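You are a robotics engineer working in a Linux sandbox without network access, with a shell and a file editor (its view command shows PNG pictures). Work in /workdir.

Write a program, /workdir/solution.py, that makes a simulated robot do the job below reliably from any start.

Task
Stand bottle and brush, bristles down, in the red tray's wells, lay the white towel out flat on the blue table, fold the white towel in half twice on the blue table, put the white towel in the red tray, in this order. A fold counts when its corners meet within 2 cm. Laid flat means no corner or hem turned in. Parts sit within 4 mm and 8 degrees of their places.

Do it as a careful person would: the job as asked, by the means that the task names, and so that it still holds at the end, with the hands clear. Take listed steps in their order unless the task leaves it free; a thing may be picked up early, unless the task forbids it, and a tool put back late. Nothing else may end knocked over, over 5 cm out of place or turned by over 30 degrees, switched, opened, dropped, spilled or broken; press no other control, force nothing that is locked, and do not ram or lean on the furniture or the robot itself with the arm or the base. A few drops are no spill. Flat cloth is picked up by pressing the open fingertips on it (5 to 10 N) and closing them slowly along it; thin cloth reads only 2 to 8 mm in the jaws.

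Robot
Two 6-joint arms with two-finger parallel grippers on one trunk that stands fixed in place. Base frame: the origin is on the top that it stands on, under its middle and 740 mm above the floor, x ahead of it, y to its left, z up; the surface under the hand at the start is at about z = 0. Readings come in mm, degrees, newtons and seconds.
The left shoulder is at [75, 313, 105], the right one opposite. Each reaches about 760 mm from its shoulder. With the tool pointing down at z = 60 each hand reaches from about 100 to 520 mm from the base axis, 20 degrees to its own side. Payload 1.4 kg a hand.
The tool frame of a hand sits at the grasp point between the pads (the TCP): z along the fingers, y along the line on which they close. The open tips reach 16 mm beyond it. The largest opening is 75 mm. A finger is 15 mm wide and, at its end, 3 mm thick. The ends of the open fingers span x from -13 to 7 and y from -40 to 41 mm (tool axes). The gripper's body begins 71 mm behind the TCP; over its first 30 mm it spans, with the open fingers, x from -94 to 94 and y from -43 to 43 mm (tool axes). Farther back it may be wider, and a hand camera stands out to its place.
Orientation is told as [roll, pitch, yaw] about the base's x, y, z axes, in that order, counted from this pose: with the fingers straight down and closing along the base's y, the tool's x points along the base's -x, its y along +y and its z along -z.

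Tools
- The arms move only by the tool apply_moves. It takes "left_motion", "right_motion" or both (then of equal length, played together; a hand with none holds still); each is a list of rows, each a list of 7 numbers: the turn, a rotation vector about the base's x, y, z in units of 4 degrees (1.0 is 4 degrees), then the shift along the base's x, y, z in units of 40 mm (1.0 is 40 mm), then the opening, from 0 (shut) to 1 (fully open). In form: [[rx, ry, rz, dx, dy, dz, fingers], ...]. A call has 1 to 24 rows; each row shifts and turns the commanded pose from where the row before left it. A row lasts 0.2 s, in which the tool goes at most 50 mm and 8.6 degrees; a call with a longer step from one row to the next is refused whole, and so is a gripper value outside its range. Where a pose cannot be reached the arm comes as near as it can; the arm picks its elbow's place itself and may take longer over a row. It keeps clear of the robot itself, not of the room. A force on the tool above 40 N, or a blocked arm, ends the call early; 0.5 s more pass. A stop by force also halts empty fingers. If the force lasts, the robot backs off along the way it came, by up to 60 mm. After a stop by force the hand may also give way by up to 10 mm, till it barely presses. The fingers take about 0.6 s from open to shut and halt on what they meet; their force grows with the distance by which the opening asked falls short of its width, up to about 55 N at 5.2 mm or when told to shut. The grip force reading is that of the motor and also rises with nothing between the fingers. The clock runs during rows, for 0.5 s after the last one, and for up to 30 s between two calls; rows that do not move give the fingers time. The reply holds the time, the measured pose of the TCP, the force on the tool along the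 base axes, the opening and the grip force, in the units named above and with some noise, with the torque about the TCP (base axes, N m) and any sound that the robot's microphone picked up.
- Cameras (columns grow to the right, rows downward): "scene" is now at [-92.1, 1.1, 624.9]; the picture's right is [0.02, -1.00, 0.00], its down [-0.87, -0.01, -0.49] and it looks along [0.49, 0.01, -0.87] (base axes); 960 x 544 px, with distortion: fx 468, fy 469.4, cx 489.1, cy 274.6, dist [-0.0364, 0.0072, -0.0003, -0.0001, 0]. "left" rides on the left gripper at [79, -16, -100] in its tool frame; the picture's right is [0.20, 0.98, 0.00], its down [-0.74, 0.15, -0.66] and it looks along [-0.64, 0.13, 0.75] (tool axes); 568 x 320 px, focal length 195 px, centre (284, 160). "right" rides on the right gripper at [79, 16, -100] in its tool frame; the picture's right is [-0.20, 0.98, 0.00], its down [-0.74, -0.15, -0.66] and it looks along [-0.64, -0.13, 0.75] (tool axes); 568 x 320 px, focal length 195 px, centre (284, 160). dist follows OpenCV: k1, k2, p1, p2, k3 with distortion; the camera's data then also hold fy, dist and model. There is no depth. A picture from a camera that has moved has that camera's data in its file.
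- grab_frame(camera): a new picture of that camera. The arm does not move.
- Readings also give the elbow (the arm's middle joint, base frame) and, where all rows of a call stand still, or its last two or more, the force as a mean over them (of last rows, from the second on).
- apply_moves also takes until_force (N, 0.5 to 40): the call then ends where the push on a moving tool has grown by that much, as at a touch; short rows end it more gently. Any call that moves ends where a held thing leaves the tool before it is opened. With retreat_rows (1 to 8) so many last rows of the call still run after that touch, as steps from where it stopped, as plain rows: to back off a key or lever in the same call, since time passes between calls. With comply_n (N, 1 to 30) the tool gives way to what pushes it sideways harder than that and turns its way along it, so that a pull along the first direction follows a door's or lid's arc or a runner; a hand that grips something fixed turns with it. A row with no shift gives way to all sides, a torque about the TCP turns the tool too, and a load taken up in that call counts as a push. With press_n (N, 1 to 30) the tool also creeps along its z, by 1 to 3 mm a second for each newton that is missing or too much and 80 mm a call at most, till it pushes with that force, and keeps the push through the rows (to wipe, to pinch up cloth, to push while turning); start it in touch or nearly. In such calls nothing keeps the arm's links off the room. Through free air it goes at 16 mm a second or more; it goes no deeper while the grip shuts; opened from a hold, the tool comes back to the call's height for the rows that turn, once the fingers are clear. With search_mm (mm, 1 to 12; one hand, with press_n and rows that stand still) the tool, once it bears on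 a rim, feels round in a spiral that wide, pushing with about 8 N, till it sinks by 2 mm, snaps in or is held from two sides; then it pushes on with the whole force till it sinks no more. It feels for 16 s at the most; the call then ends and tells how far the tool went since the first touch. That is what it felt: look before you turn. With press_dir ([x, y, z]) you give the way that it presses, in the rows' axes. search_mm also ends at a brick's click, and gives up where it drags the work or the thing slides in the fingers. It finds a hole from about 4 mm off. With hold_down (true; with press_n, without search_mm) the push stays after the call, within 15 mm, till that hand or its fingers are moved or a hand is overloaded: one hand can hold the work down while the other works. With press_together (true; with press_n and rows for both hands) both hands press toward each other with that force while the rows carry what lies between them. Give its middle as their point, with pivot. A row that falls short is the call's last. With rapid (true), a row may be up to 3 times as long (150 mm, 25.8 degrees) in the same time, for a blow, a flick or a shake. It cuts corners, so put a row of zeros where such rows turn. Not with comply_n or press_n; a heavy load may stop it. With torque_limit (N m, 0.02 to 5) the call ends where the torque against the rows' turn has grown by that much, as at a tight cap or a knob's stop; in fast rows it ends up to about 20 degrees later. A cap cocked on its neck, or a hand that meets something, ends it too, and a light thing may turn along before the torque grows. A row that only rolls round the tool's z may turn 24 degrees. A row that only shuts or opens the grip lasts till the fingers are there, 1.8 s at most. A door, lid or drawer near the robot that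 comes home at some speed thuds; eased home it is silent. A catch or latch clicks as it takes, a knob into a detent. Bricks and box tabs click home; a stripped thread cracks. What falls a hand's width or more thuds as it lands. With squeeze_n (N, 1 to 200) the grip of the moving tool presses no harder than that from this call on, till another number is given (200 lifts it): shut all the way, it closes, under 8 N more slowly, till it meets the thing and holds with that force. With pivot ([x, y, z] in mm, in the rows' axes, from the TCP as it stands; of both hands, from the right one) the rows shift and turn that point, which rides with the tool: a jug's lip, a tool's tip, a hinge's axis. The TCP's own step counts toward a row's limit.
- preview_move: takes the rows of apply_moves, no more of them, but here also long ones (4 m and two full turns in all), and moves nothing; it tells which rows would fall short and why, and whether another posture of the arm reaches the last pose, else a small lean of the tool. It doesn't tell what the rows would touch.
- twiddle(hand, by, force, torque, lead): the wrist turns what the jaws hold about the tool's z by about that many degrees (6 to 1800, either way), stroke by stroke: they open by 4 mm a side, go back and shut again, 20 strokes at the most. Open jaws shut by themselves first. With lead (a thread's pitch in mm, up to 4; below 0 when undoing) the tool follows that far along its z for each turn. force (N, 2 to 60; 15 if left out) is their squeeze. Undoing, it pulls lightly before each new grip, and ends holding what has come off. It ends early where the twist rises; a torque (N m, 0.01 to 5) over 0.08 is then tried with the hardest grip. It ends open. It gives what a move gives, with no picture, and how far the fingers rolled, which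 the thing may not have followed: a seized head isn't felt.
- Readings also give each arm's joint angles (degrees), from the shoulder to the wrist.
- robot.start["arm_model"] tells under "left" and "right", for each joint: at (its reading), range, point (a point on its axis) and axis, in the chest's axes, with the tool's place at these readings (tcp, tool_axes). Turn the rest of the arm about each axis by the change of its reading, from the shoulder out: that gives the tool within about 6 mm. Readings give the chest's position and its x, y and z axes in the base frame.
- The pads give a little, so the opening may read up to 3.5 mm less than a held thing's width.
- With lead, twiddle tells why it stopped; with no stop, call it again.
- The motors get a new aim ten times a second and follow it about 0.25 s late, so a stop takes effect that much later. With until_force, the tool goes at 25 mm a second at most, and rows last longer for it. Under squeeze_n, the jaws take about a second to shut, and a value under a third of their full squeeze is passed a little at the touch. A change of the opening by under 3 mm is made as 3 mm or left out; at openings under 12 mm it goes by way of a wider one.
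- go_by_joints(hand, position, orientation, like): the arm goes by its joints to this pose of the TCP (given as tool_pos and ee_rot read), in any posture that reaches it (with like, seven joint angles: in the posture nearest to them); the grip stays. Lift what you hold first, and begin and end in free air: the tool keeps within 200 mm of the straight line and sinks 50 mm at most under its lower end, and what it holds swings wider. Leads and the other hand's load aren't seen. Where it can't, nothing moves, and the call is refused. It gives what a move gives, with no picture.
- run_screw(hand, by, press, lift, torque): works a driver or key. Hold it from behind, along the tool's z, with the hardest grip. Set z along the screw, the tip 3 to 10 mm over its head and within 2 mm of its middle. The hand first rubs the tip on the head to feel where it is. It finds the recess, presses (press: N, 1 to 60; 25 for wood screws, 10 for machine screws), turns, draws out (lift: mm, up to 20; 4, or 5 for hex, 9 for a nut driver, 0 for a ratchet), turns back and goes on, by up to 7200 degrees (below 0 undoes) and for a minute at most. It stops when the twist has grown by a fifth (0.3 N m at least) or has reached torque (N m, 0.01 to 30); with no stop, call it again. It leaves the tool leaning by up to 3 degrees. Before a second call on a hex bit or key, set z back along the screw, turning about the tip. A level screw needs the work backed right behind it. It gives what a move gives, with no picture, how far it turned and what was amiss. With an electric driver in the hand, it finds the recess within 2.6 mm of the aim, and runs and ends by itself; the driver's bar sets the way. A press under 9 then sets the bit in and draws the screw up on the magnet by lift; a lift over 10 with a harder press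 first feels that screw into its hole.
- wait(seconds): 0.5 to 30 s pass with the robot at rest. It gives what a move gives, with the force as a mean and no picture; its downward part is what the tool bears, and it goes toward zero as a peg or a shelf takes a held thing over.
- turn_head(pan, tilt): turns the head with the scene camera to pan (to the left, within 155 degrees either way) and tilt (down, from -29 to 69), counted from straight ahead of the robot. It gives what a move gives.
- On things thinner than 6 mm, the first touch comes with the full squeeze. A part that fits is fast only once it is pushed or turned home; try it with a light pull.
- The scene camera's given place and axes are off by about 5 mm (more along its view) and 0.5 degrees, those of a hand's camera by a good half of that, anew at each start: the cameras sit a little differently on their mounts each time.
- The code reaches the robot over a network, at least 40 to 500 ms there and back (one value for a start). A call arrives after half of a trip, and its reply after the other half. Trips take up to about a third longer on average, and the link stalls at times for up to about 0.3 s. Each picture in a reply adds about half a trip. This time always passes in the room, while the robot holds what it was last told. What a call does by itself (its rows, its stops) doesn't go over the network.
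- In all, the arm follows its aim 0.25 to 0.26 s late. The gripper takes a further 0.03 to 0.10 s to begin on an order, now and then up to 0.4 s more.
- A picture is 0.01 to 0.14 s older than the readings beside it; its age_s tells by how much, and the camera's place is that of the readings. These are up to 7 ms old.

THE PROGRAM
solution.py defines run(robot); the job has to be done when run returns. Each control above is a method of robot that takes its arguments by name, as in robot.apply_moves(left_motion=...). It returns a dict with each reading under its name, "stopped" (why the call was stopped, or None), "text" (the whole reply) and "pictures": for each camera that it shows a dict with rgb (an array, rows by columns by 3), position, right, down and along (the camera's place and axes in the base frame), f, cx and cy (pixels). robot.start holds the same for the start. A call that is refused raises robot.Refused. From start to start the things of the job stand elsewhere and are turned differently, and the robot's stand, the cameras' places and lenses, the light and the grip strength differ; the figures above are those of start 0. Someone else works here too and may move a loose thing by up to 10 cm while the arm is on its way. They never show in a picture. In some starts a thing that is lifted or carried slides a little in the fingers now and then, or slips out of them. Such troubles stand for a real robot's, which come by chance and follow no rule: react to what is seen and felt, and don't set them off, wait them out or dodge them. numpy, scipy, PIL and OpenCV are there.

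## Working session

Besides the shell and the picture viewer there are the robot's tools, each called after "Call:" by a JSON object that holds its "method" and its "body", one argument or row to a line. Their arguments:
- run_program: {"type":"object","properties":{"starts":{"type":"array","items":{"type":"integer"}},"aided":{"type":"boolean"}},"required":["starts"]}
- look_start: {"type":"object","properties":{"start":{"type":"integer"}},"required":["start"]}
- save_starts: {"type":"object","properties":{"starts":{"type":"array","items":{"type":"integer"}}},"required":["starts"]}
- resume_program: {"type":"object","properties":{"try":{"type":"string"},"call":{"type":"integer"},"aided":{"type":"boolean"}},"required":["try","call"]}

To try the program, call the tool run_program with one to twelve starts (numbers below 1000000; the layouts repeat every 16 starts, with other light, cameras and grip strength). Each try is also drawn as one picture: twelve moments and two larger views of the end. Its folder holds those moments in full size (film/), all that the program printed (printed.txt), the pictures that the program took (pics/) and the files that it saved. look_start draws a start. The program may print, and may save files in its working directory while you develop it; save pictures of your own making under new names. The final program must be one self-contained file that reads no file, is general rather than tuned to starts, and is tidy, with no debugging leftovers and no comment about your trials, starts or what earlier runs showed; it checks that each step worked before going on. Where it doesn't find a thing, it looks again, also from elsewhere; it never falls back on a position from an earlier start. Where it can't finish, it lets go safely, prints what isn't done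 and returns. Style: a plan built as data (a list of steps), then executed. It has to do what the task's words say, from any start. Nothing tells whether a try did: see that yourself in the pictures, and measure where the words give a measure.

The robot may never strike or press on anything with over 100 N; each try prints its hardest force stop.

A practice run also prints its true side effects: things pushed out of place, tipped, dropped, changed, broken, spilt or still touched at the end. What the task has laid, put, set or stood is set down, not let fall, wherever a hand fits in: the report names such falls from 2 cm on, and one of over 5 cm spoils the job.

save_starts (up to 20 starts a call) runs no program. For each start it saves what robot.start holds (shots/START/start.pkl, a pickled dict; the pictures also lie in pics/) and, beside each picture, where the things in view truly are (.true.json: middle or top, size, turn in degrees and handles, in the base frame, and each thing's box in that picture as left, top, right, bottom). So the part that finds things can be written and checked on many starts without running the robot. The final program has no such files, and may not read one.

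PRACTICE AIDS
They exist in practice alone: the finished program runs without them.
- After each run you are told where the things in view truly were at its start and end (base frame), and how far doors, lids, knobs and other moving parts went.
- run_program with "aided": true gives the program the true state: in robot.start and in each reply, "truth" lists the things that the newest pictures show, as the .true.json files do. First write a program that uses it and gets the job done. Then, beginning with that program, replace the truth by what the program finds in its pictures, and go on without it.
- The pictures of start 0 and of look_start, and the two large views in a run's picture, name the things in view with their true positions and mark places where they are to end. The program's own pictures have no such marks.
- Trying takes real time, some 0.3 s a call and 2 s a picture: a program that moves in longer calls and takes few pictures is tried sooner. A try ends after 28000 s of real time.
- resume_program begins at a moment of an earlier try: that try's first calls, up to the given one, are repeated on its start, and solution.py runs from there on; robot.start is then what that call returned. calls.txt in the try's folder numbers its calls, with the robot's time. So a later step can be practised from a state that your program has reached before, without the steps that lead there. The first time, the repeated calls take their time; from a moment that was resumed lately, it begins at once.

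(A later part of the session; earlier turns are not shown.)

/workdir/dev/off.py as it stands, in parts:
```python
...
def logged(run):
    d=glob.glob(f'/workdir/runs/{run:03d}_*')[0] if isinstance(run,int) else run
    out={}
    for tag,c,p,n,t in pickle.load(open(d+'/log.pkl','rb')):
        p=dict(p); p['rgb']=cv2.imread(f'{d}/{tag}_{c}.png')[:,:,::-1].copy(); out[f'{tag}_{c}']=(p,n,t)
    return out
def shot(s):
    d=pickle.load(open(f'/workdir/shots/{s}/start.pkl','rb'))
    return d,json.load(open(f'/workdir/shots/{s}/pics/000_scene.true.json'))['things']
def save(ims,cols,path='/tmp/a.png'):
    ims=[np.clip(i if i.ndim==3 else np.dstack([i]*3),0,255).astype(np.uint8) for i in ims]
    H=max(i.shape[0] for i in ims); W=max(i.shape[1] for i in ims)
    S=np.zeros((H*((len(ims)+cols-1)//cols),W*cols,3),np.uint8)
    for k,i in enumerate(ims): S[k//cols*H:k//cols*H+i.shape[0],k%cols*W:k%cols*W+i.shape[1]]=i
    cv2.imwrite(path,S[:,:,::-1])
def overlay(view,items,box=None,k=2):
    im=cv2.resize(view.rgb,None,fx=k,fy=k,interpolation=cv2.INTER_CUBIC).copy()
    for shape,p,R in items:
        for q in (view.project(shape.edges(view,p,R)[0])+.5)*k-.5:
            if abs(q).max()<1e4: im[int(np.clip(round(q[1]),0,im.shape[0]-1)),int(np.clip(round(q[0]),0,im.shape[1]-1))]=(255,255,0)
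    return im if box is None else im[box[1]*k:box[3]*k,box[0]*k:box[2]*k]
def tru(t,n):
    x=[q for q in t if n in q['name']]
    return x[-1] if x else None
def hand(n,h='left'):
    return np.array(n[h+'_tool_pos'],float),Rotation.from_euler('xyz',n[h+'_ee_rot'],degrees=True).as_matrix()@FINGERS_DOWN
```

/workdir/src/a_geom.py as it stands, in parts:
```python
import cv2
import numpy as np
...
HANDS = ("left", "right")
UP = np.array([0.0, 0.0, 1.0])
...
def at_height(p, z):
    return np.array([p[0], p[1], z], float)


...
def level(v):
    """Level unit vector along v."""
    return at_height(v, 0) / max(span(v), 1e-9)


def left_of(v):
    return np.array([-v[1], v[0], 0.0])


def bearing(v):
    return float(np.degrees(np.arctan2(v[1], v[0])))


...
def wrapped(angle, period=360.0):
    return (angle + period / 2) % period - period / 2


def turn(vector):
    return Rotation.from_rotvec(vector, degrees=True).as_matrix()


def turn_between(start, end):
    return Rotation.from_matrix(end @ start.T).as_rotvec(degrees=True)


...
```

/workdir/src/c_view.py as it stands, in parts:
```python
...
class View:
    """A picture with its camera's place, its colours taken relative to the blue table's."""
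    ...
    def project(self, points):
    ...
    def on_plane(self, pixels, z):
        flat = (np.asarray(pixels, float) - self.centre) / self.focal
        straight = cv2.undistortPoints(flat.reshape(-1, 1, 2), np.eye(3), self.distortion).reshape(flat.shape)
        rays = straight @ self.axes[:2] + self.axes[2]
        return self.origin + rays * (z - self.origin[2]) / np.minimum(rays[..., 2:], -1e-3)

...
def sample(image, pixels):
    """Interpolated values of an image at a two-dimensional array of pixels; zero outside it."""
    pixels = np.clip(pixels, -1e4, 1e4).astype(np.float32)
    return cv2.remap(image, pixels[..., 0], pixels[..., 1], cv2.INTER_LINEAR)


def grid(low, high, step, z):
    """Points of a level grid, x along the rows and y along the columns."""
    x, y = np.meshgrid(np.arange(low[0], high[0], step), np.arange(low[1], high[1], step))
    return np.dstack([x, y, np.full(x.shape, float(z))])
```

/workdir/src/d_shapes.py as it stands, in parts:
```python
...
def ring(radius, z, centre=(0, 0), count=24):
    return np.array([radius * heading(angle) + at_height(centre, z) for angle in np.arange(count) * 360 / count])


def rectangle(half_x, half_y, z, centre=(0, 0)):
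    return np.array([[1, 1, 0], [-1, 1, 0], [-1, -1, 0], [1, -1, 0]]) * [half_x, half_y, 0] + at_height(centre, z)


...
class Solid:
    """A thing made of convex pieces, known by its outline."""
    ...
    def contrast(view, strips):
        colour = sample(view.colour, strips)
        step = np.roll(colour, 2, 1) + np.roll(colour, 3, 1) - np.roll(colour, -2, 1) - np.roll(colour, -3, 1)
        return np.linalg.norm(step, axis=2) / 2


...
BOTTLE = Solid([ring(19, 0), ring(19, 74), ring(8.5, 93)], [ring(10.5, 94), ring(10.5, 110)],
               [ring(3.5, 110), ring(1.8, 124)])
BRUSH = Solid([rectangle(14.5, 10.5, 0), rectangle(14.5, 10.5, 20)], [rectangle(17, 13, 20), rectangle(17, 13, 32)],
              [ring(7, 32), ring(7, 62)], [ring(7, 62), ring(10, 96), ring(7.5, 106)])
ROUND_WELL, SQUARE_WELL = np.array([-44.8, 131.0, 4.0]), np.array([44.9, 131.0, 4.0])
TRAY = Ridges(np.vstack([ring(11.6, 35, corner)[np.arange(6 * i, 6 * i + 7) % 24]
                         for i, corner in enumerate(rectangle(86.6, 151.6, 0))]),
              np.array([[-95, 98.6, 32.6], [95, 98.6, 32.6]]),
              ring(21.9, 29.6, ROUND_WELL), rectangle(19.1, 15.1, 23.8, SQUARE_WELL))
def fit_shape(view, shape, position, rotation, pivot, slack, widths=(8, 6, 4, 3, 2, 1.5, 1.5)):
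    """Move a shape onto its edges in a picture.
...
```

View /tmp/a.png

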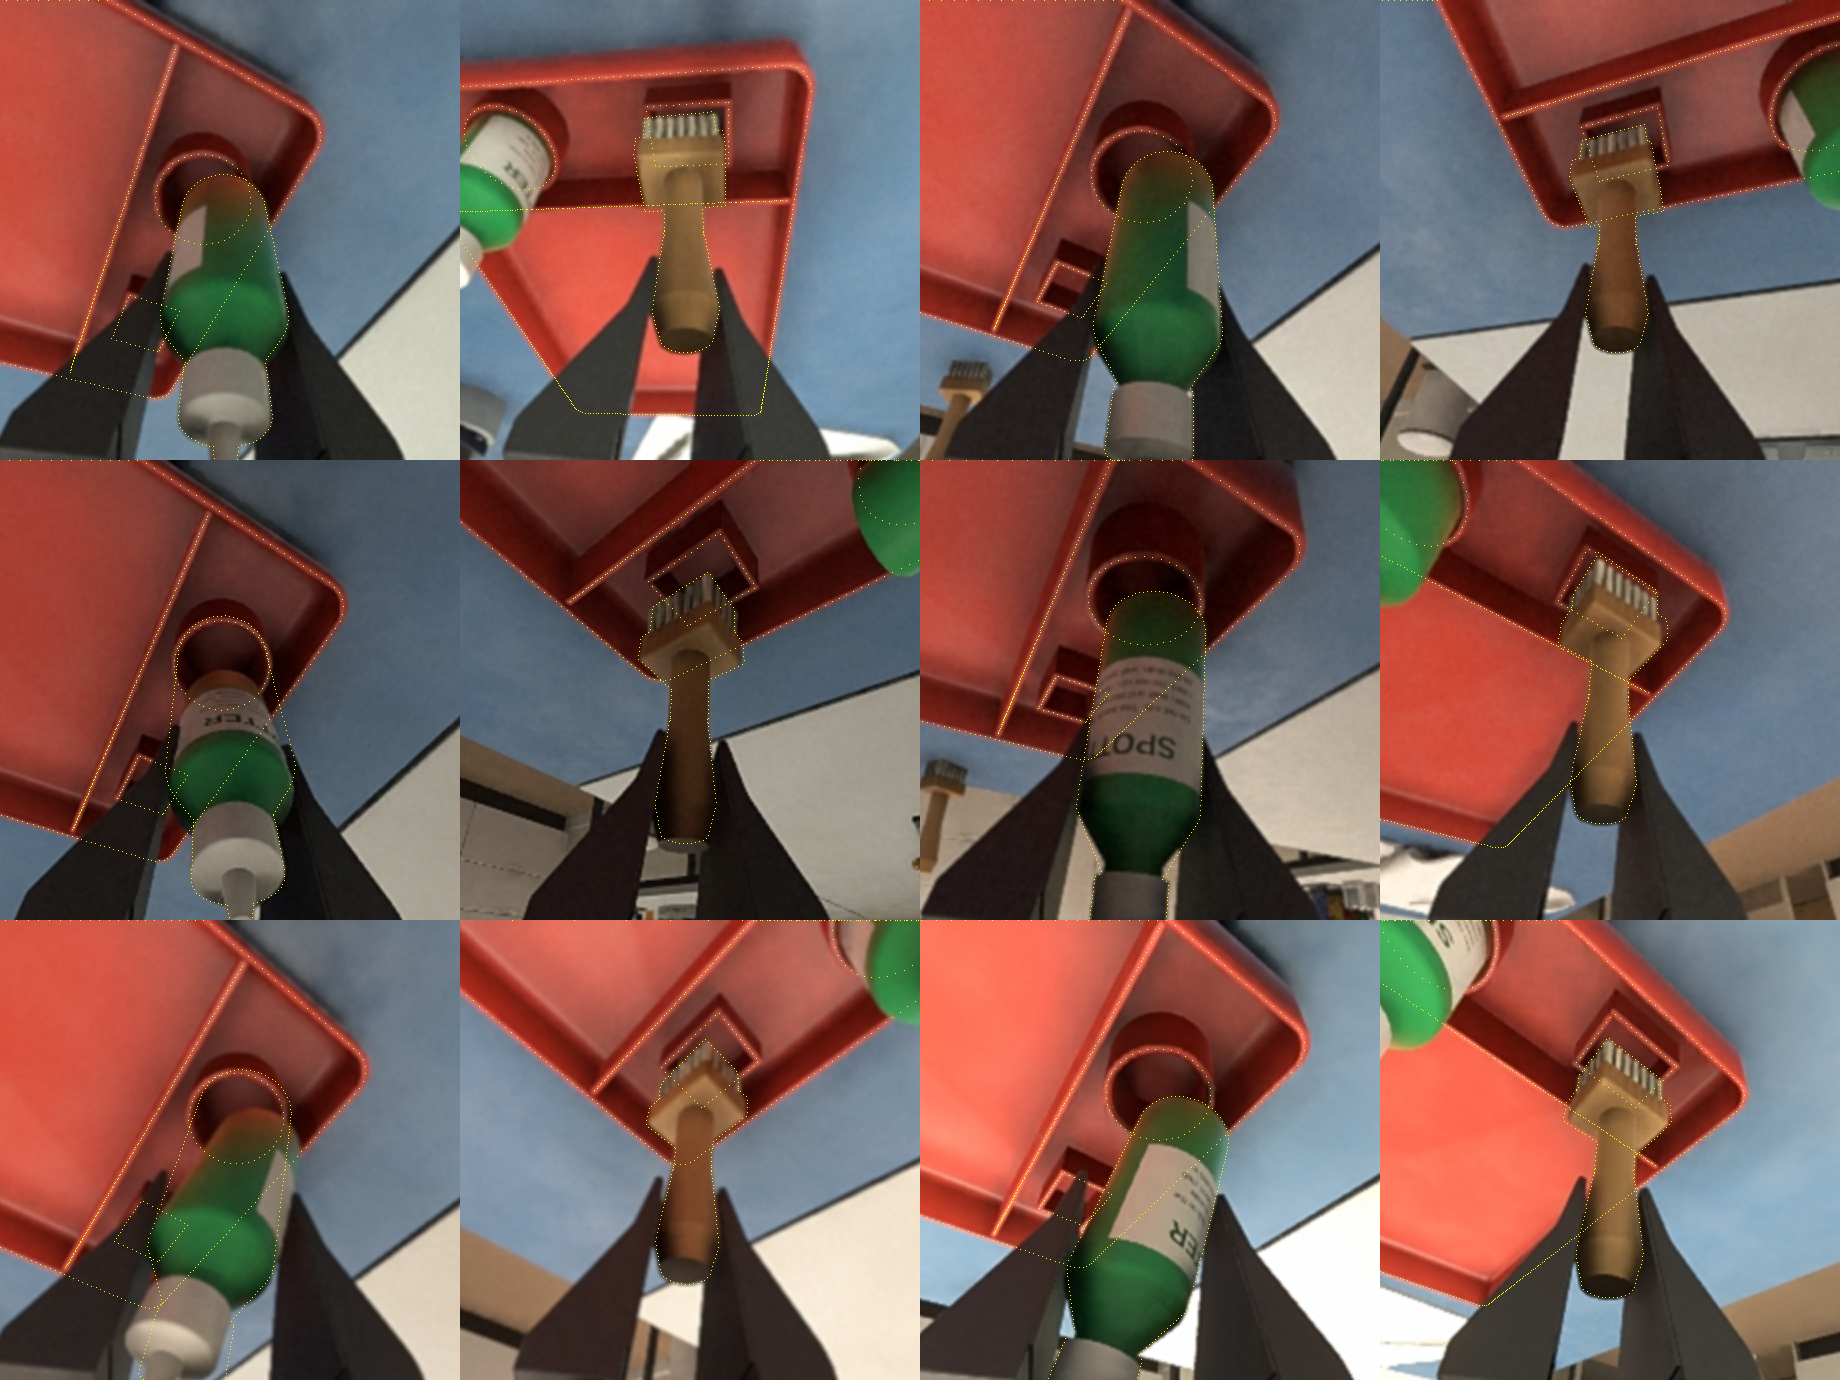

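```bash
cd /workdir; cat > /tmp/t.py <<'E'
exec(open('/workdir/dev/off.py').read())
def mk(r0,r1,r2,zb,bx):
    return Solid([rectangle(bx, bx-4, 0), rectangle(bx, bx-4, 20)], [rectangle(17, 13, 20), rectangle(17, 13, 32)],
              [ring(r0, 32), ring(r0, zb)], [ring(r0, zb), ring(r1, 96), ring(r2, 106)])
D=[]
for s in (1,2,4,5,6,7):
    L=logged(f'/workdir/runs/021_start{s}')
    for k in ('14_left','15_left','16_left'):
        p,n,t=L[k]; v=View(p); P,R=hand(n); tr=at_height(tru(t,'red tray')['centre'],0); ty=tru(t,'red tray')['yaw']-90
        a,Ra,q=fit_shape(v,TRAY,tr,np.eye(3),P,[4,4,4,6,6,6],(14,10,8,6,4,3,2,1.5,1.5))
        a,Ra,q=fit_shape(v,TRAY,a,Ra,P,[4,4,4,6,6,6])
        if s!=4: D.append((s,k,v,P,a,Ra,tr,tru(t,'brush')))
for par in [(7,10,7.5,62,14.5),(7.5,10.5,8,62,14.5),(7.5,11,8,62,14.5),(7.5,11,8,62,15),(8,11,8,62,15),(8,11,8,66,15),(7.5,10.5,7,62,15),(7,11,7,58,15)]:
    sh=mk(*par); E=[];Q=[]
    for s,k,v,P,a,Ra,tr,x in D:
        b,Rb,q2=fit_shape(v,sh,Ra@(np.array(x['centre'])-UP*53-tr)+a,Ra@turn(UP*(x['yaw']-90)),P,[4,4,8,4,4,4])
        c=Ra.T@(b+Rb[:,2]*53-a)+tr; e=c-x['centre']; d=level(v.origin-b)
        E.append([e@d,e@left_of(d),e[2]]); Q.append(q2)
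    print(par,np.mean(E,0),np.std(E,0),np.mean(Q).round(3))
ims=[]
def finger(s,g): return [[[7,s*g,16],[7,s*(g+2),16],[-8,s*g,16],[4,s*g,-40],[4,s*(g+17),-40],[-55,s*g,-40]]]
for s in range(0,16):
    d,t=shot(s)
    for h in HANDS:
        v=View(d['pictures'][h]); P,R=hand(d,h); g=d[h+'_opening']/2
        F=Solid(finger(1,g),finger(-1,g))
        b,Rb,q=fit_shape(v,F,P,R,P,[.01,.01,.01,3,3,3])
        print(h[0],R.T@(b-P),round(q,2),end=' | ')
        if s<3: ims.append(overlay(v,[(F,b,Rb)],(140,100,440,260),3))
    print()
save(ims,2)
E
python3 /tmp/t.py
```

```text
(7, 10, 7.5, 62, 14.5) [ 3.3 -0.2  1.7] [1.6 0.7 0.8] 0.808
(7.5, 10.5, 8, 62, 14.5) [ 1.  -0.2 -0.6] [1.5 0.6 0.7] 0.831
(7.5, 11, 8, 62, 14.5) [-0.2 -0.2 -1.5] [1.5 0.6 0.7] 0.819
(7.5, 11, 8, 62, 15) [-0.2 -0.2 -1.5] [1.5 0.6 0.7] 0.827
(8, 11, 8, 62, 15) [-1.2 -0.2 -2.2] [1.2 0.6 0.6] 0.827
(8, 11, 8, 66, 15) [-0.6 -0.2 -1.8] [1.3 0.6 0.6] 0.83
(7.5, 10.5, 7, 62, 15) [ 1.2 -0.2  0.4] [1.4 0.7 0.6] 0.825
(7, 11, 7, 58, 15) [ 0.4 -0.2 -0.4] [1.5 0.7 0.7] 0.795
l [ 0.8  3.  -5.5] 0.43 | r [ 6.  -2.  -7.9] 0.4 | 
l [ 1.8 -2.2 -6.2] 0.4 | r [ 1.6  1.4 -5.8] 0.39 | 
l [-2.   3.8 -6.1] 0.43 | r [ 1.9  2.2 -5.5] 0.38 | 
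l [-1.6 -0.5 -6.1] 0.41 | r [-0.1  1.2 -2.7] 0.4 | 
l [-3.8  0.  -5.7] 0.42 | r [ 1.6  0.5 -3.4] 0.39 | 
l [-0.  -1.6 -5.3] 0.39 | r [-0.8  1.5 -9.3] 0.39 | 
l [ 2.1  0.1 -5.9] 0.39 | r [-0.8  1.3 -4.8] 0.39 | 
l [ 2.3  1.1 -6.5] 0.39 | r [ 0.4  0.7 -6. ] 0.4 | 
l [ 4.4  0.1 -9.4] 0.41 | r [ 2.2 -1.4 -6.4] 0.4 | 
l [-1.3 -1.2 -5.6] 0.4 | r [ 0.7 -2.8 -6.9] 0.39 | 
l [ 0.  -0.7 -5.4] 0.4 | r [ 1.8 -0.6 -4.8] 0.38 | 
l [ 1.4 -1.4 -4.5] 0.38 | r [-2.7 -2.1 -6.1] 0.4 | 
l [-0.6  0.2 -4.3] 0.41 | r [ 4. -0. -8.] 0.39 | 
l [ 0.1 -0.7 -1.4] 0.39 | r [ 3.8  1.3 -8.8] 0.4 | 
l [-1.6 -1.6 -3.8] 0.42 | r [-0.5  0.5 -4.3] 0.39 | 
l [-1.6  2.7 -2.3] 0.41 | r [-0.4 -0.9 -4.8] 0.38 | 
```

View /tmp/a.png

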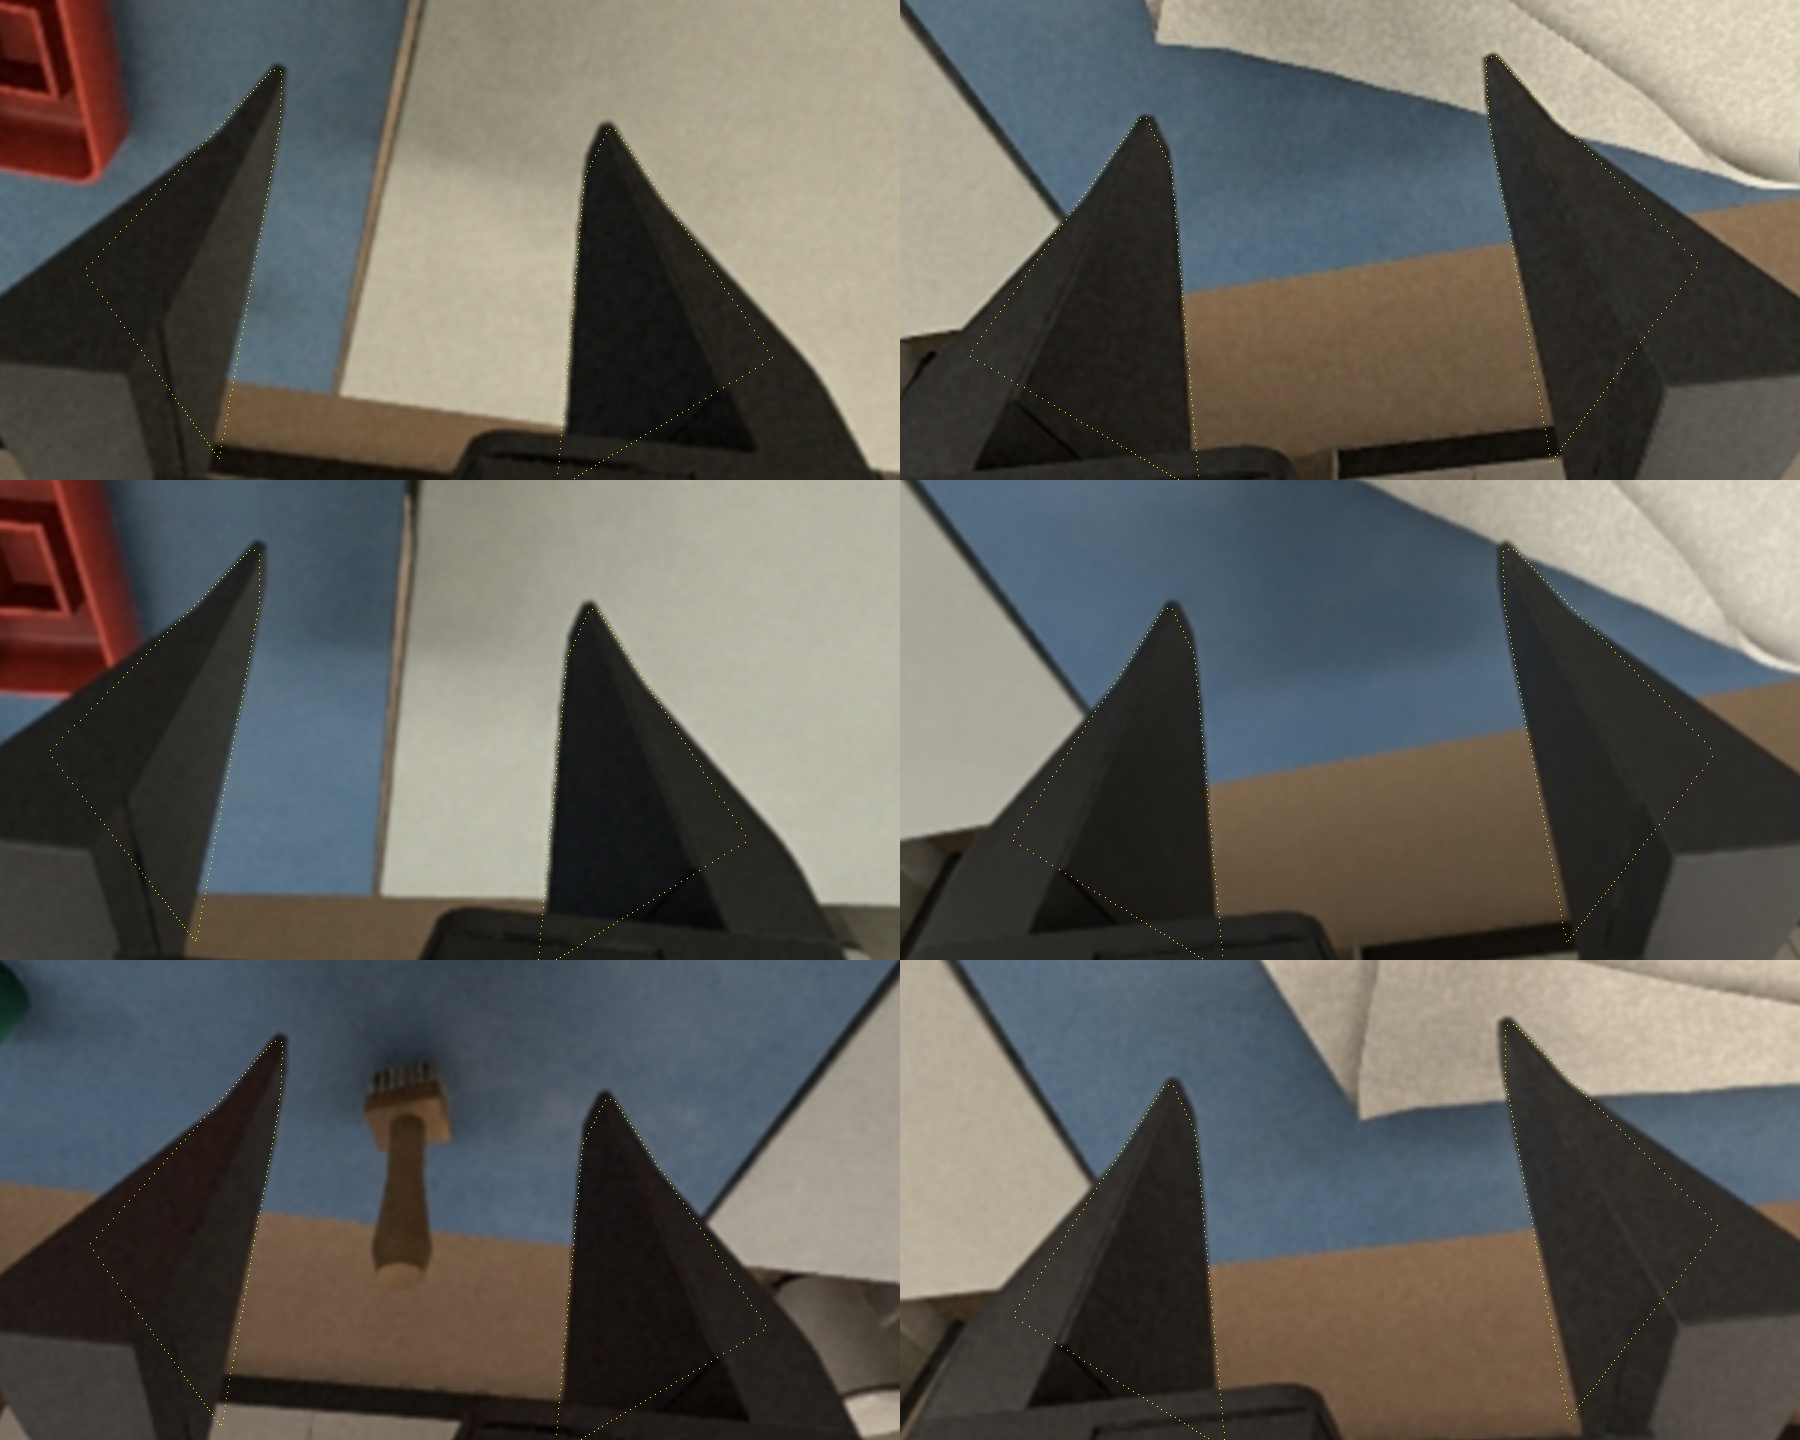

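```bash
cd /workdir; python3 - <<'E'
s=open('src/d_shapes.py').read()
s=s.replace('''BRUSH = Solid([rectangle(14.5, 10.5, 0), rectangle(14.5, 10.5, 20)], [rectangle(17, 13, 20), rectangle(17, 13, 32)],
              [ring(7, 32), ring(7, 62)], [ring(7, 62), ring(10, 96), ring(7.5, 106)])''','''BRUSH = Solid([rectangle(15, 11, 0), rectangle(15, 11, 20)], [rectangle(17, 13, 20), rectangle(17, 13, 32)],
              [ring(7.5, 32), ring(7.5, 62)], [ring(7.5, 62), ring(10.7, 96), ring(7.8, 106)])
FINGER = np.array([[7.7, 0, 10.4], [7.7, 2, 10.4], [-7.3, 0, 10.4], [4.7, 0, -45.6], [4.7, 17, -45.6], [-54.3, 0, -45.6]])''')
s=s.replace('''        return np.linalg.norm(step, axis=2) / 2
''','''        return np.linalg.norm(step, axis=2) / 2 * (np.roll(colour[..., 0], 3, 1) < 0.85)
''')
open('src/d_shapes.py','w').write(s)
E
cat > src/e_find.py <<'E'
# ---------------------------------------------------------------- finding things

Part = namedtuple("Part", "name shape colour colour_heights yaws grip_height grip_width height well rim")
PARTS = {"bottle": Part("bottle", BOTTLE, "green", (12, 35, 55, 75), (0,), 66, 37, 124, ROUND_WELL, 29.6),
         "brush": Part("brush", BRUSH, "wood", (26, 42, 58), (0, 45, 90, 135), 90, 19.6, 106, SQUARE_WELL, 23.8)}


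def blobs(mask, smallest):
    """The connected patches of a mask, the largest first."""
    _, labels, stats, _ = cv2.connectedComponentsWithStats(mask.astype(np.uint8))
    return [labels == i + 1 for i in np.argsort(-stats[1:, 4]) if stats[i + 1, 4] >= smallest]


def camera_offset(view, position, rotation, opening):
    """How far a hand's camera is from its given place (tool axes), judged by where it sees the fingers."""
    fingers = Solid(*([(FINGER + [0, opening / 2, 0]) * [1, side, 1]] for side in (1, -1)))
    seen, _, confirmed = fit_shape(view, fingers, position, rotation, position, [0.01] * 3 + [3] * 3)
    return rotation.T @ (position - seen) if confirmed > 0.2 else np.zeros(3)


def find_table(view):
    """The blue table's corners with the least and with the greatest x and y."""
    points = grid((0, -900), (900, 900), 2.0, 0)
    patches = blobs(cv2.medianBlur(sample(view.mask("table"), view.project(points)), 5) > 0.5, 20000)
    if not patches:
        return None
    top = patches[0]
    far = np.percentile([points[0, row, 0].max() for row in top if row.any()], 60)
    sides = [points[column, 0, 1][[0, -1]] for column in top.T[int(far / 2) - 100:int(far / 2) - 10]]
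    return np.array([[0.0, np.percentile(sides, 25, axis=0)[0]], [far, np.percentile(sides, 75, axis=0)[1]]])


def over_table(points, table, margin):
    return np.all((points[..., :2] > table[0] + margin) & (points[..., :2] < table[1] - margin), -1)


def find_tray(view):
    """The tray's place and its turn about the upright, from the scene camera."""
    fits = []
    for patch in blobs(view.mask("red"), 1500)[:1]:
        outline = view.on_plane(np.argwhere(patch)[::3, ::-1], 22)[:, :2]
        middle, sides, angle = cv2.minAreaRect(outline.astype(np.float32))
        middle = at_height(middle, 0)
        for yaw in angle + 90 * (sides[0] > sides[1]) + np.array([0, 180]):
            fits.append(fit_shape(view, TRAY, middle, turn(UP * yaw), middle, [0.3, 0.3, 3, 12, 12, 1],
                                  (10, 8, 6, 4, 3, 2, 1.5, 1.5)))
    if not fits or max(fit[2] for fit in fits) < 0.4:
        return None
    position, rotation, _ = max(fits, key=lambda fit: fit[2])
    return at_height(position, 0), turn(UP * bearing(rotation[:, 0]))


def find_part(view, part, table, tilt_slack):
    """Foot and rotation of the bottle or the brush where it stands on the table."""
    rows, columns = np.nonzero(cv2.medianBlur(view.mask(part.colour), 3))
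    if len(rows) < 10:
        return None
    keep = over_table(view.on_plane(np.c_[columns, rows], part.colour_heights[0]), table, -5)
    mask = np.zeros(view.red.shape, bool)
    mask[rows[keep], columns[keep]] = True
    fits = []
    for patch in blobs(cv2.morphologyEx(mask.astype(np.uint8), cv2.MORPH_OPEN, np.ones((4, 4))), 16)[:3]:
        for z in part.colour_heights:
            spot = view.on_plane(np.argwhere(patch).mean(0)[::-1], z)
            for yaw in part.yaws:
                fits.append(fit_shape(view, part.shape, at_height(spot, 0), turn(UP * yaw), at_height(spot, 90),
                                      [tilt_slack, tilt_slack, 25, 15, 15, 2]))
    fits = [fit for fit in fits if fit[2] > 0.45 and over_table(fit[0], table, 0)]
    return max(fits, key=lambda fit: fit[2]) if fits else None


E
sed -i 's/^import cv2$/from collections import namedtuple\n\nimport cv2/' src/a_geom.py
cat > /tmp/t.py <<'E'
exec(open('/workdir/dev/off.py').read())
import time
def rep(v,t,table,sl,names=PARTS):
    o=''
    for n in names:
        x=tru(t,n); t0=time.time(); f=find_part(v,PARTS[n],table,sl)
        if f is None: o+=f' | {n} none'; continue
        o+=f' | {n} {f[0]+f[1][:,2]*x["size"][2]/2-x["centre"]} q{f[2]:.2f} tilt{turn_between(np.eye(3),turn(-UP*bearing(f[1][:,0]))@f[1])[:2]} yaw{wrapped(bearing(f[1][:,0])-x["yaw"]+90,180)*(n=="brush"):.0f} {time.time()-t0:.1f}s'
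    return o
for s in range(16):
    d,t=shot(s); v=View(d['pictures']['scene']); table=find_table(v); off=tru(t,'red tray')['centre'][1]-200
    tr=find_tray(v)
    print(s,(table-[[0,-450+off],[575,470+off]]).ravel()[1:],None if tr is None else ((tr[0]-tru(t,'red tray')['centre'])[:2],round(bearing(tr[1][:,0]),1)),rep(v,t,table,.3))
for s in (1,2,4,5,6,7):
    L=logged(f'/workdir/runs/021_start{s}'); T=L['00_scene'][2]; v=View(L['00_scene'][0]); table=find_table(v); print(s,rep(v,T,table,.3))
    for k in ('01_left','02_left','11_left','12_left'):
        p,n,t=L[k]; print('   ',k,rep(View(p),T,table,3,['bottle' if k[0]=='0' else 'brush']))
E
python3 /tmp/t.py
```

```text
0 [368.  15.  24.] (array([4. , 5.9]), 0.5)  | bottle [10.3 13.4  0. ] q0.75 tilt[0.1 0. ] yaw0 0.0s | brush none
1 [-16.   9.   0.] (array([ 5.9, -7.2]), 0.1)  | bottle [ 7.4 -6.5 -0.7] q0.68 tilt[-0.  -0.1] yaw0 0.0s | brush none
2 [134.  -1.   8.] (array([-4.5, -0.8]), -0.1)  | bottle [-2.  -1.3 -0.1] q0.74 tilt[ 0. -0.] yaw-0 0.0s | brush [-5.3 -3.2  0.1] q0.62 tilt[-0.  -0.1] yaw1 0.4s
3 [  -8.   -1. -166.] (array([-0.1, -2.8]), -0.0)  | bottle [18.7  1.2  0.1] q0.56 tilt[ 0. -0.] yaw0 0.0s | brush [-5.6 -5.9 -0.4] q0.74 tilt[ 0. -0.] yaw-2 0.4s
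4 [462.  15.   6.] (array([11.1, -2.8]), -0.2)  | bottle [12.3 -2.4 -0.3] q0.73 tilt[ 0.1 -0. ] yaw0 0.1s | brush none
5 [-14.  11.  18.] (array([0.8, 3.4]), 0.1)  | bottle [8.3 0.1 0.3] q0.75 tilt[ 0. -0.] yaw-0 0.1s | brush none
6 [-2. -5.  4.] (array([-3.3, -0.9]), 0.1)  | bottle [-4.6 -0.8 -0.7] q0.73 tilt[ 0.  -0.1] yaw-0 0.0s | brush none
7 [36.  3. 12.] (array([-1.3,  0.2]), 0.0)  | bottle [ 3.   0.5 -0.1] q0.72 tilt[ 0. -0.] yaw-0 0.0s | brush none
8 [56.   8.6  2. ] (array([ 5.6, -4.8]), -0.1)  | bottle [ 6.5 -4.6 -0.7] q0.80 tilt[ 0.1 -0. ] yaw0 0.1s | brush none
9 [-8. -7.  0.] (array([-3.4, -4.6]), -0.2)  | bottle [-4.7 -4.3 -0.4] q0.76 tilt[ 0.  -0.1] yaw0 0.0s | brush none
10 [-4. -1. 10.] (array([-2.7,  0.3]), 0.6)  | bottle [-3.4  2.  -0.3] q0.71 tilt[-0.  -0.1] yaw0 0.0s | brush [-6.3 -0.2 -0.5] q0.81 tilt[-0. -0.] yaw-5 0.4s
11 [-12.  -5.   6.] (array([-10.9,  -1.5]), 0.2)  | bottle [-9.6 -0.2 -0.3] q0.71 tilt[ 0.  -0.1] yaw-0 0.1s | brush none
12 [ -4. -11.   4.] (array([-5.6, -2.5]), -0.5)  | bottle [-5.2 -3.8 -0.7] q0.61 tilt[ 0.1 -0. ] yaw0 0.0s | brush [-9.6 -4.6 -0.6] q0.82 tilt[ 0. -0.] yaw6 0.4s
13 [-8.  3.  6.] (array([-1.4, -1.9]), 0.8)  | bottle [-5.7  0.8 -0.6] q0.61 tilt[ 0.  -0.1] yaw-0 0.1s | brush [-3.7 -0.1 -0.6] q0.80 tilt[0. 0.] yaw6 0.4s
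14 [-12.  11.  16.] (array([0.4, 0.4]), 0.7)  | bottle [ 3.   6.  -0.1] q0.67 tilt[ 0. -0.] yaw0 0.1s | brush none
15 [ -6.   1. -60.] (array([-3.7,  3.4]), 0.1)  | bottle [-0.6  4.3 -0.1] q0.58 tilt[ 0. -0.] yaw-0 0.0s | brush none
1  | bottle [ 9.8 -5.8 -0.6] q0.68 tilt[-0. -0.] yaw0 0.0s | brush none
    01_left  | bottle [-0.4 -9.   0.2] q0.70 tilt[-3.9 -0.8] yaw0 0.1s
    02_left  | bottle [-3.7 -1.5  0.2] q0.49 tilt[-4.3 -2.1] yaw0 0.1s
    11_left  | brush none
    12_left  | brush [ 57.  233.9   0.8] q0.60 tilt[-1.7  3.3] yaw63 0.5s
2  | bottle [-2.3 -0.6 -0.3] q0.72 tilt[ 0. -0.] yaw-0 0.0s | brush none
    01_left  | bottle [-1.8  7.9  0.4] q0.70 tilt[0.1 2.3] yaw-0 0.1s
    02_left  | bottle [ 3.   9.  -1.1] q0.62 tilt[-0.4  1. ] yaw-0 0.1s
    11_left  | brush [-5.   0.3 -2.1] q0.80 tilt[ 3.  -0.8] yaw3 0.3s
    12_left  | brush [ 3.8  4.  -1.7] q0.70 tilt[-1.5 -0.7] yaw1 0.6s
4  | bottle [13.4 -2.4 -0. ] q0.76 tilt[ 0. -0.] yaw0 0.1s | brush [ 8.2 -3.5 -0.3] q0.73 tilt[ 0. -0.] yaw-5 0.3s
    01_left  | bottle [11.5 -0.6 -0.2] q0.66 tilt[-0.3 -4.8] yaw0 0.0s
    02_left  | bottle [2.9 1.4 1.6] q0.53 tilt[-0.7 -3.4] yaw0 0.1s
    11_left  | brush none
    12_left  | brush none
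5  | bottle [6.6 0.3 0.2] q0.74 tilt[ 0. -0.] yaw-0 0.1s | brush [ 4.8  4.4 -0. ] q0.83 tilt[ 0. -0.] yaw-5 0.3s
    01_left  | bottle [-4.4 -4.8  2.1] q0.71 tilt[-4.5  1. ] yaw0 0.1s
    02_left  | bottle [-1.5  0.3  1.2] q0.63 tilt[-5.2 -0.8] yaw0 0.1s
    11_left  | brush none
    12_left  | brush none
6  | bottle [-4.3 -0.7 -0.3] q0.73 tilt[ 0. -0.] yaw-0 0.0s | brush none
    01_left  | bottle [ 2.5 -0.5 -0.1] q0.68 tilt[ 1.3 -1.6] yaw-0 0.1s
    02_left  | bottle [-0.9 -1.   0. ] q0.53 tilt[ 1.  -2.8] yaw-0 0.1s
    11_left  | brush [ 4.5  2.  -1.7] q0.67 tilt[-2.  -0.1] yaw1 0.5s
    12_left  | brush [ 2.6 -0.5 -2.7] q0.78 tilt[-1.4 -1.2] yaw-1 0.6s
7  | bottle [ 2.7  0.8 -0.4] q0.72 tilt[ 0. -0.] yaw-0 0.0s | brush none
    01_left  | bottle [ 4.  -5.5  1.2] q0.75 tilt[ 0.4 -1.3] yaw-0 0.1s
    02_left  | bottle [-0.1 -3.6  2.2] q0.61 tilt[-1.7 -2.3] yaw-0 0.1s
    11_left  | brush none
    12_left  | brush [0.8 1.6 0. ] q0.75 tilt[-0.2 -1.3] yaw-1 0.6s
```

```bash
cd /workdir; python3 - <<'E'
s=open('src/e_find.py').read()
a=s.index('    rows, columns = np.nonzero(cv2.medianBlur'); b=s.index('    fits = []\n    for patch in blobs(cv2.morph')
s=s[:a]+'''    mask = view.mask(part.colour) * table_area(view)
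'''+s[b:]
s=s.replace('''def over_table(''','''def table_area(view):
    """The part of a picture that has the blue table behind it."""
    area = np.zeros(view.red.shape, np.uint8)
    patches = blobs(cv2.medianBlur(view.mask("table") * (view.red < view.blue + 0.12), 5), 2500)
    if patches:
        cv2.fillConvexPoly(area, cv2.convexHull(np.argwhere(np.any(patches, 0))[:, ::-1].astype(np.int32)), 1)
    return cv2.erode(area, np.ones((3, 3)))


def over_table(''')
s=s.replace('''    sides = [points[column, 0, 1][[0, -1]] for column in top.T[int(far / 2) - 100:int(far / 2) - 10]]
    return np.array([[0.0, np.percentile(sides, 25, axis=0)[0]], [far, np.percentile(sides, 75, axis=0)[1]]])''','''    sides = np.percentile([points[column, 0, 1][[0, -1]] for column in top.T if column.any()], [15, 85], axis=0)
    return np.array([[0.0, sides[0, 0]], [far, sides[1, 1]]])''')
open('src/e_find.py','w').write(s)
E
python3 /tmp/t.py | cut -c1-220; cat > /tmp/t2.py <<'E'
exec(open('/workdir/dev/off.py').read())
ims=[]
for s in (1,4,6):
    L=logged(f'/workdir/runs/021_start{s}')
    for k in ('00_scene','11_left'):
        v=View(L[k][0]); im=v.rgb.copy(); a=table_area(v); im[a==0]*=.5; im[v.mask('wood')>0]+=(60,0,120)
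        ims.append(im[130:450,200:768] if k[0]=='0' else im)
save(ims,2)
E
python3 /tmp/t2.py
```

```text
0 [-4. 15. 22.] (array([4. , 5.9]), 0.5)  | bottle [10.6 13.3 -0.1] q0.73 tilt[ 0. -0.] yaw-0 0.1s | brush [9.1 8.7 0.2] q0.81 tilt[ 0. -0.] yaw-5 0.2s
1 [-16.   9.   0.] (array([ 5.9, -7.2]), 0.1)  | bottle [ 7.4 -6.4 -0.7] q0.71 tilt[-0.  -0.1] yaw0 0.1s | brush [ 6.  -6.5 -0.4] q0.72 tilt[-0.  0.] yaw9 0.2s
2 [-14.  -1.  10.] (array([-4.5, -0.8]), -0.1)  | bottle [-2.  -1.3 -0.1] q0.74 tilt[ 0. -0.] yaw-0 0.1s | brush [-5.3 -3.3  0.1] q0.62 tilt[-0. -0.] yaw-0 0.1s
3 [-8. -1.  4.] (array([-0.1, -2.8]), -0.0)  | bottle [18.7  1.2  0.1] q0.56 tilt[ 0. -0.] yaw0 0.1s | brush [-5.8 -6.1 -0.3] q0.73 tilt[ 0. -0.] yaw-2 0.1s
4 [-6. 15.  6.] (array([11.1, -2.8]), -0.2)  | bottle [12.7 -2.1 -0.7] q0.76 tilt[0.1 0. ] yaw0 0.1s | brush [ 5.8 -3.2  0. ] q0.71 tilt[ 0. -0.] yaw-5 0.1s
5 [-14.  11.  18.] (array([0.8, 3.4]), 0.1)  | bottle [ 8.9  0.1 -0.2] q0.75 tilt[ 0. -0.] yaw-0 0.1s | brush [ 7.   4.5 -0. ] q0.84 tilt[ 0. -0.] yaw-6 0.1s
6 [-4. -5.  6.] (array([-3.3, -0.9]), 0.1)  | bottle [-4.9 -0.9 -0.4] q0.75 tilt[ 0.  -0.1] yaw0 0.1s | brush [-8.9 -2.2 -0.1] q0.68 tilt[-0. -0.] yaw-6 0.1s
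7 [-6.  3. 12.] (array([-1.3,  0.2]), 0.0)  | bottle [ 4.4  0.5 -0.8] q0.73 tilt[ 0. -0.] yaw-0 0.1s | brush [ 0.2  0.4 -0.1] q0.72 tilt[ 0. -0.] yaw-10 0.1s
8 [-10.    8.6   2. ] (array([ 5.6, -4.8]), -0.1)  | bottle [ 5.9 -4.6 -0.4] q0.79 tilt[ 0.1 -0.1] yaw0 0.1s | brush [ 4.1 -5.9 -0.5] q0.74 tilt[ 0. -0.] yaw6 0.2s
9 [-8. -7.  2.] (array([-3.4, -4.6]), -0.2)  | bottle [-4.7 -4.3 -0.3] q0.75 tilt[ 0.  -0.1] yaw0 0.1s | brush [-9.8 -6.2 -0. ] q0.71 tilt[ 0. -0.] yaw-9 0.1s
10 [-6. -1. 10.] (array([-2.7,  0.3]), 0.6)  | bottle [-2.9  2.3 -0.7] q0.70 tilt[-0. -0.] yaw0 0.1s | brush [-6.2 -0.2 -0.6] q0.81 tilt[-0. -0.] yaw-4 0.1s
11 [-14.  -5.   6.] (array([-10.9,  -1.5]), 0.2)  | bottle [-9.5 -0.2 -0.3] q0.71 tilt[ 0.  -0.1] yaw-0 0.1s | brush none
12 [ -4. -11.   8.] (array([-5.6, -2.5]), -0.5)  | bottle [-5.2 -3.8 -0.7] q0.61 tilt[ 0.1 -0. ] yaw0 0.1s | brush [-9.6 -4.6 -0.6] q0.82 tilt[ 0. -0.] yaw6 0.2s
13 [-12.   3.   6.] (array([-1.4, -1.9]), 0.8)  | bottle [-6.2  0.6 -0.5] q0.62 tilt[ 0.  -0.1] yaw-0 0.1s | brush [-3.7 -0.1 -0.6] q0.80 tilt[0. 0.] yaw6 0.2s
14 [-12.  11.  16.] (array([0.4, 0.4]), 0.7)  | bottle [ 3.   6.  -0.1] q0.67 tilt[ 0. -0.] yaw0 0.1s | brush [3.2 3.5 0.2] q0.80 tilt[-0. -0.] yaw0 0.1s
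15 [-6.  1. 16.] (array([-3.7,  3.4]), 0.1)  | bottle [-0.6  4.3 -0.1] q0.58 tilt[ 0. -0.] yaw-0 0.1s | brush [-2.7  2.4 -0.2] q0.58 tilt[-0. -0.] yaw-0 0.1s
1  | bottle [ 9.2 -6.4 -0.2] q0.73 tilt[-0.  -0.1] yaw0 0.1s | brush [ 7.9 -6.6 -0.3] q0.70 tilt[-0.  0.] yaw8 0.1s
    01_left  | bottle [-0.4 -9.   0.3] q0.70 tilt[-4.  -0.9] yaw0 0.1s
    02_left  | bottle [-3.6 -1.5  0.1] q0.49 tilt[-4.4 -2. ] yaw0 0.1s
    11_left  | brush [ -4.4 -10.   -1.5] q0.85 tilt[0.5 4.4] yaw5 0.2s
    12_left  | brush [-2.9 -5.1 -1.8] q0.79 tilt[1.4 4.4] yaw5 0.2s
2  | bottle [-2.3 -0.6 -0.3] q0.72 tilt[ 0. -0.] yaw-0 0.1s | brush [-6.1 -2.3  0.2] q0.79 tilt[-0. -0.] yaw-0 0.1s
    01_left  | bottle [-1.6  7.8  0.4] q0.70 tilt[0.1 2.2] yaw-0 0.1s
    02_left  | bottle [ 2.7  9.  -1. ] q0.62 tilt[-0.7  0.7] yaw-0 0.1s
    11_left  | brush [-5.   0.3 -2. ] q0.80 tilt[ 3.  -0.8] yaw3 0.2s
    12_left  | brush [ 1.5  3.  -2.8] q0.82 tilt[ 4.  -1.2] yaw1 0.2s
4  | bottle [13.4 -2.7  0. ] q0.74 tilt[ 0. -0.] yaw0 0.1s | brush [ 8.2 -3.5 -0.3] q0.73 tilt[ 0. -0.] yaw-5 0.1s
    01_left  | bottle [11.4 -0.7 -0. ] q0.66 tilt[-0.6 -4.9] yaw0 0.1s
    02_left  | bottle [2.9 1.4 1.6] q0.53 tilt[-0.7 -3.4] yaw0 0.1s
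    11_left  | brush [  4.5 -12.4  -0.3] q0.78 tilt[3.7 0.7] yaw3 0.2s
    12_left  | brush [ 5.5 -6.7 -0.1] q0.69 tilt[2.5 2. ] yaw0 0.2s
5  | bottle [ 7.2  0.2 -0.3] q0.74 tilt[ 0. -0.] yaw-0 0.1s | brush [ 4.8  4.4 -0. ] q0.83 tilt[ 0. -0.] yaw-5 0.1s
    01_left  | bottle [-4.5 -4.8  2.1] q0.72 tilt[-4.6  0.9] yaw0 0.1s
    02_left  | bottle [-1.6  0.3  1.3] q0.64 tilt[-5.3 -0.2] yaw0 0.1s
    11_left  | brush [ 0.1 -5.3 -1.6] q0.71 tilt[-0.9  3.1] yaw3 0.2s
    12_left  | brush [ 0.9 -0.8 -1.2] q0.72 tilt[-0.7  3.5] yaw1 0.2s
6  | bottle [-4.1 -0.8 -0.5] q0.67 tilt[ 0.  -0.1] yaw-0 0.1s | brush [-7.1 -1.8 -0.3] q0.70 tilt[-0. -0.] yaw-5 0.1s
    01_left  | bottle [ 2.6 -0.5 -0.4] q0.68 tilt[ 0.9 -1.8] yaw-0 0.1s
    02_left  | bottle [-0.9 -1.1  0.1] q0.54 tilt[ 0.5 -2.9] yaw-0 0.1s
    11_left  | brush [ 4.4  2.  -1.7] q0.67 tilt[-2.  -0.3] yaw1 0.2s
    12_left  | brush [ 2.6 -0.5 -2.7] q0.78 tilt[-1.4 -1.2] yaw-1 0.2s
7  | bottle [ 2.7  0.8 -0.4] q0.72 tilt[ 0. -0.] yaw-0 0.0s | brush [-2.1  0.2  0.3] q0.67 tilt[ 0. -0.] yaw-11 0.1s
    01_left  | bottle [ 4.  -5.5  1.2] q0.75 tilt[ 0.4 -1.3] yaw-0 0.1s
    02_left  | bottle [ 0.2 -3.7  2.2] q0.61 tilt[-0.9 -2.4] yaw-0 0.1s
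    11_left  | brush [ 4.2  2.9 -1.1] q0.75 tilt[-0.  -1.4] yaw-1 0.2s
    12_left  | brush [0.7 1.5 0.1] q0.76 tilt[-0.4 -1.3] yaw-0 0.2s
```

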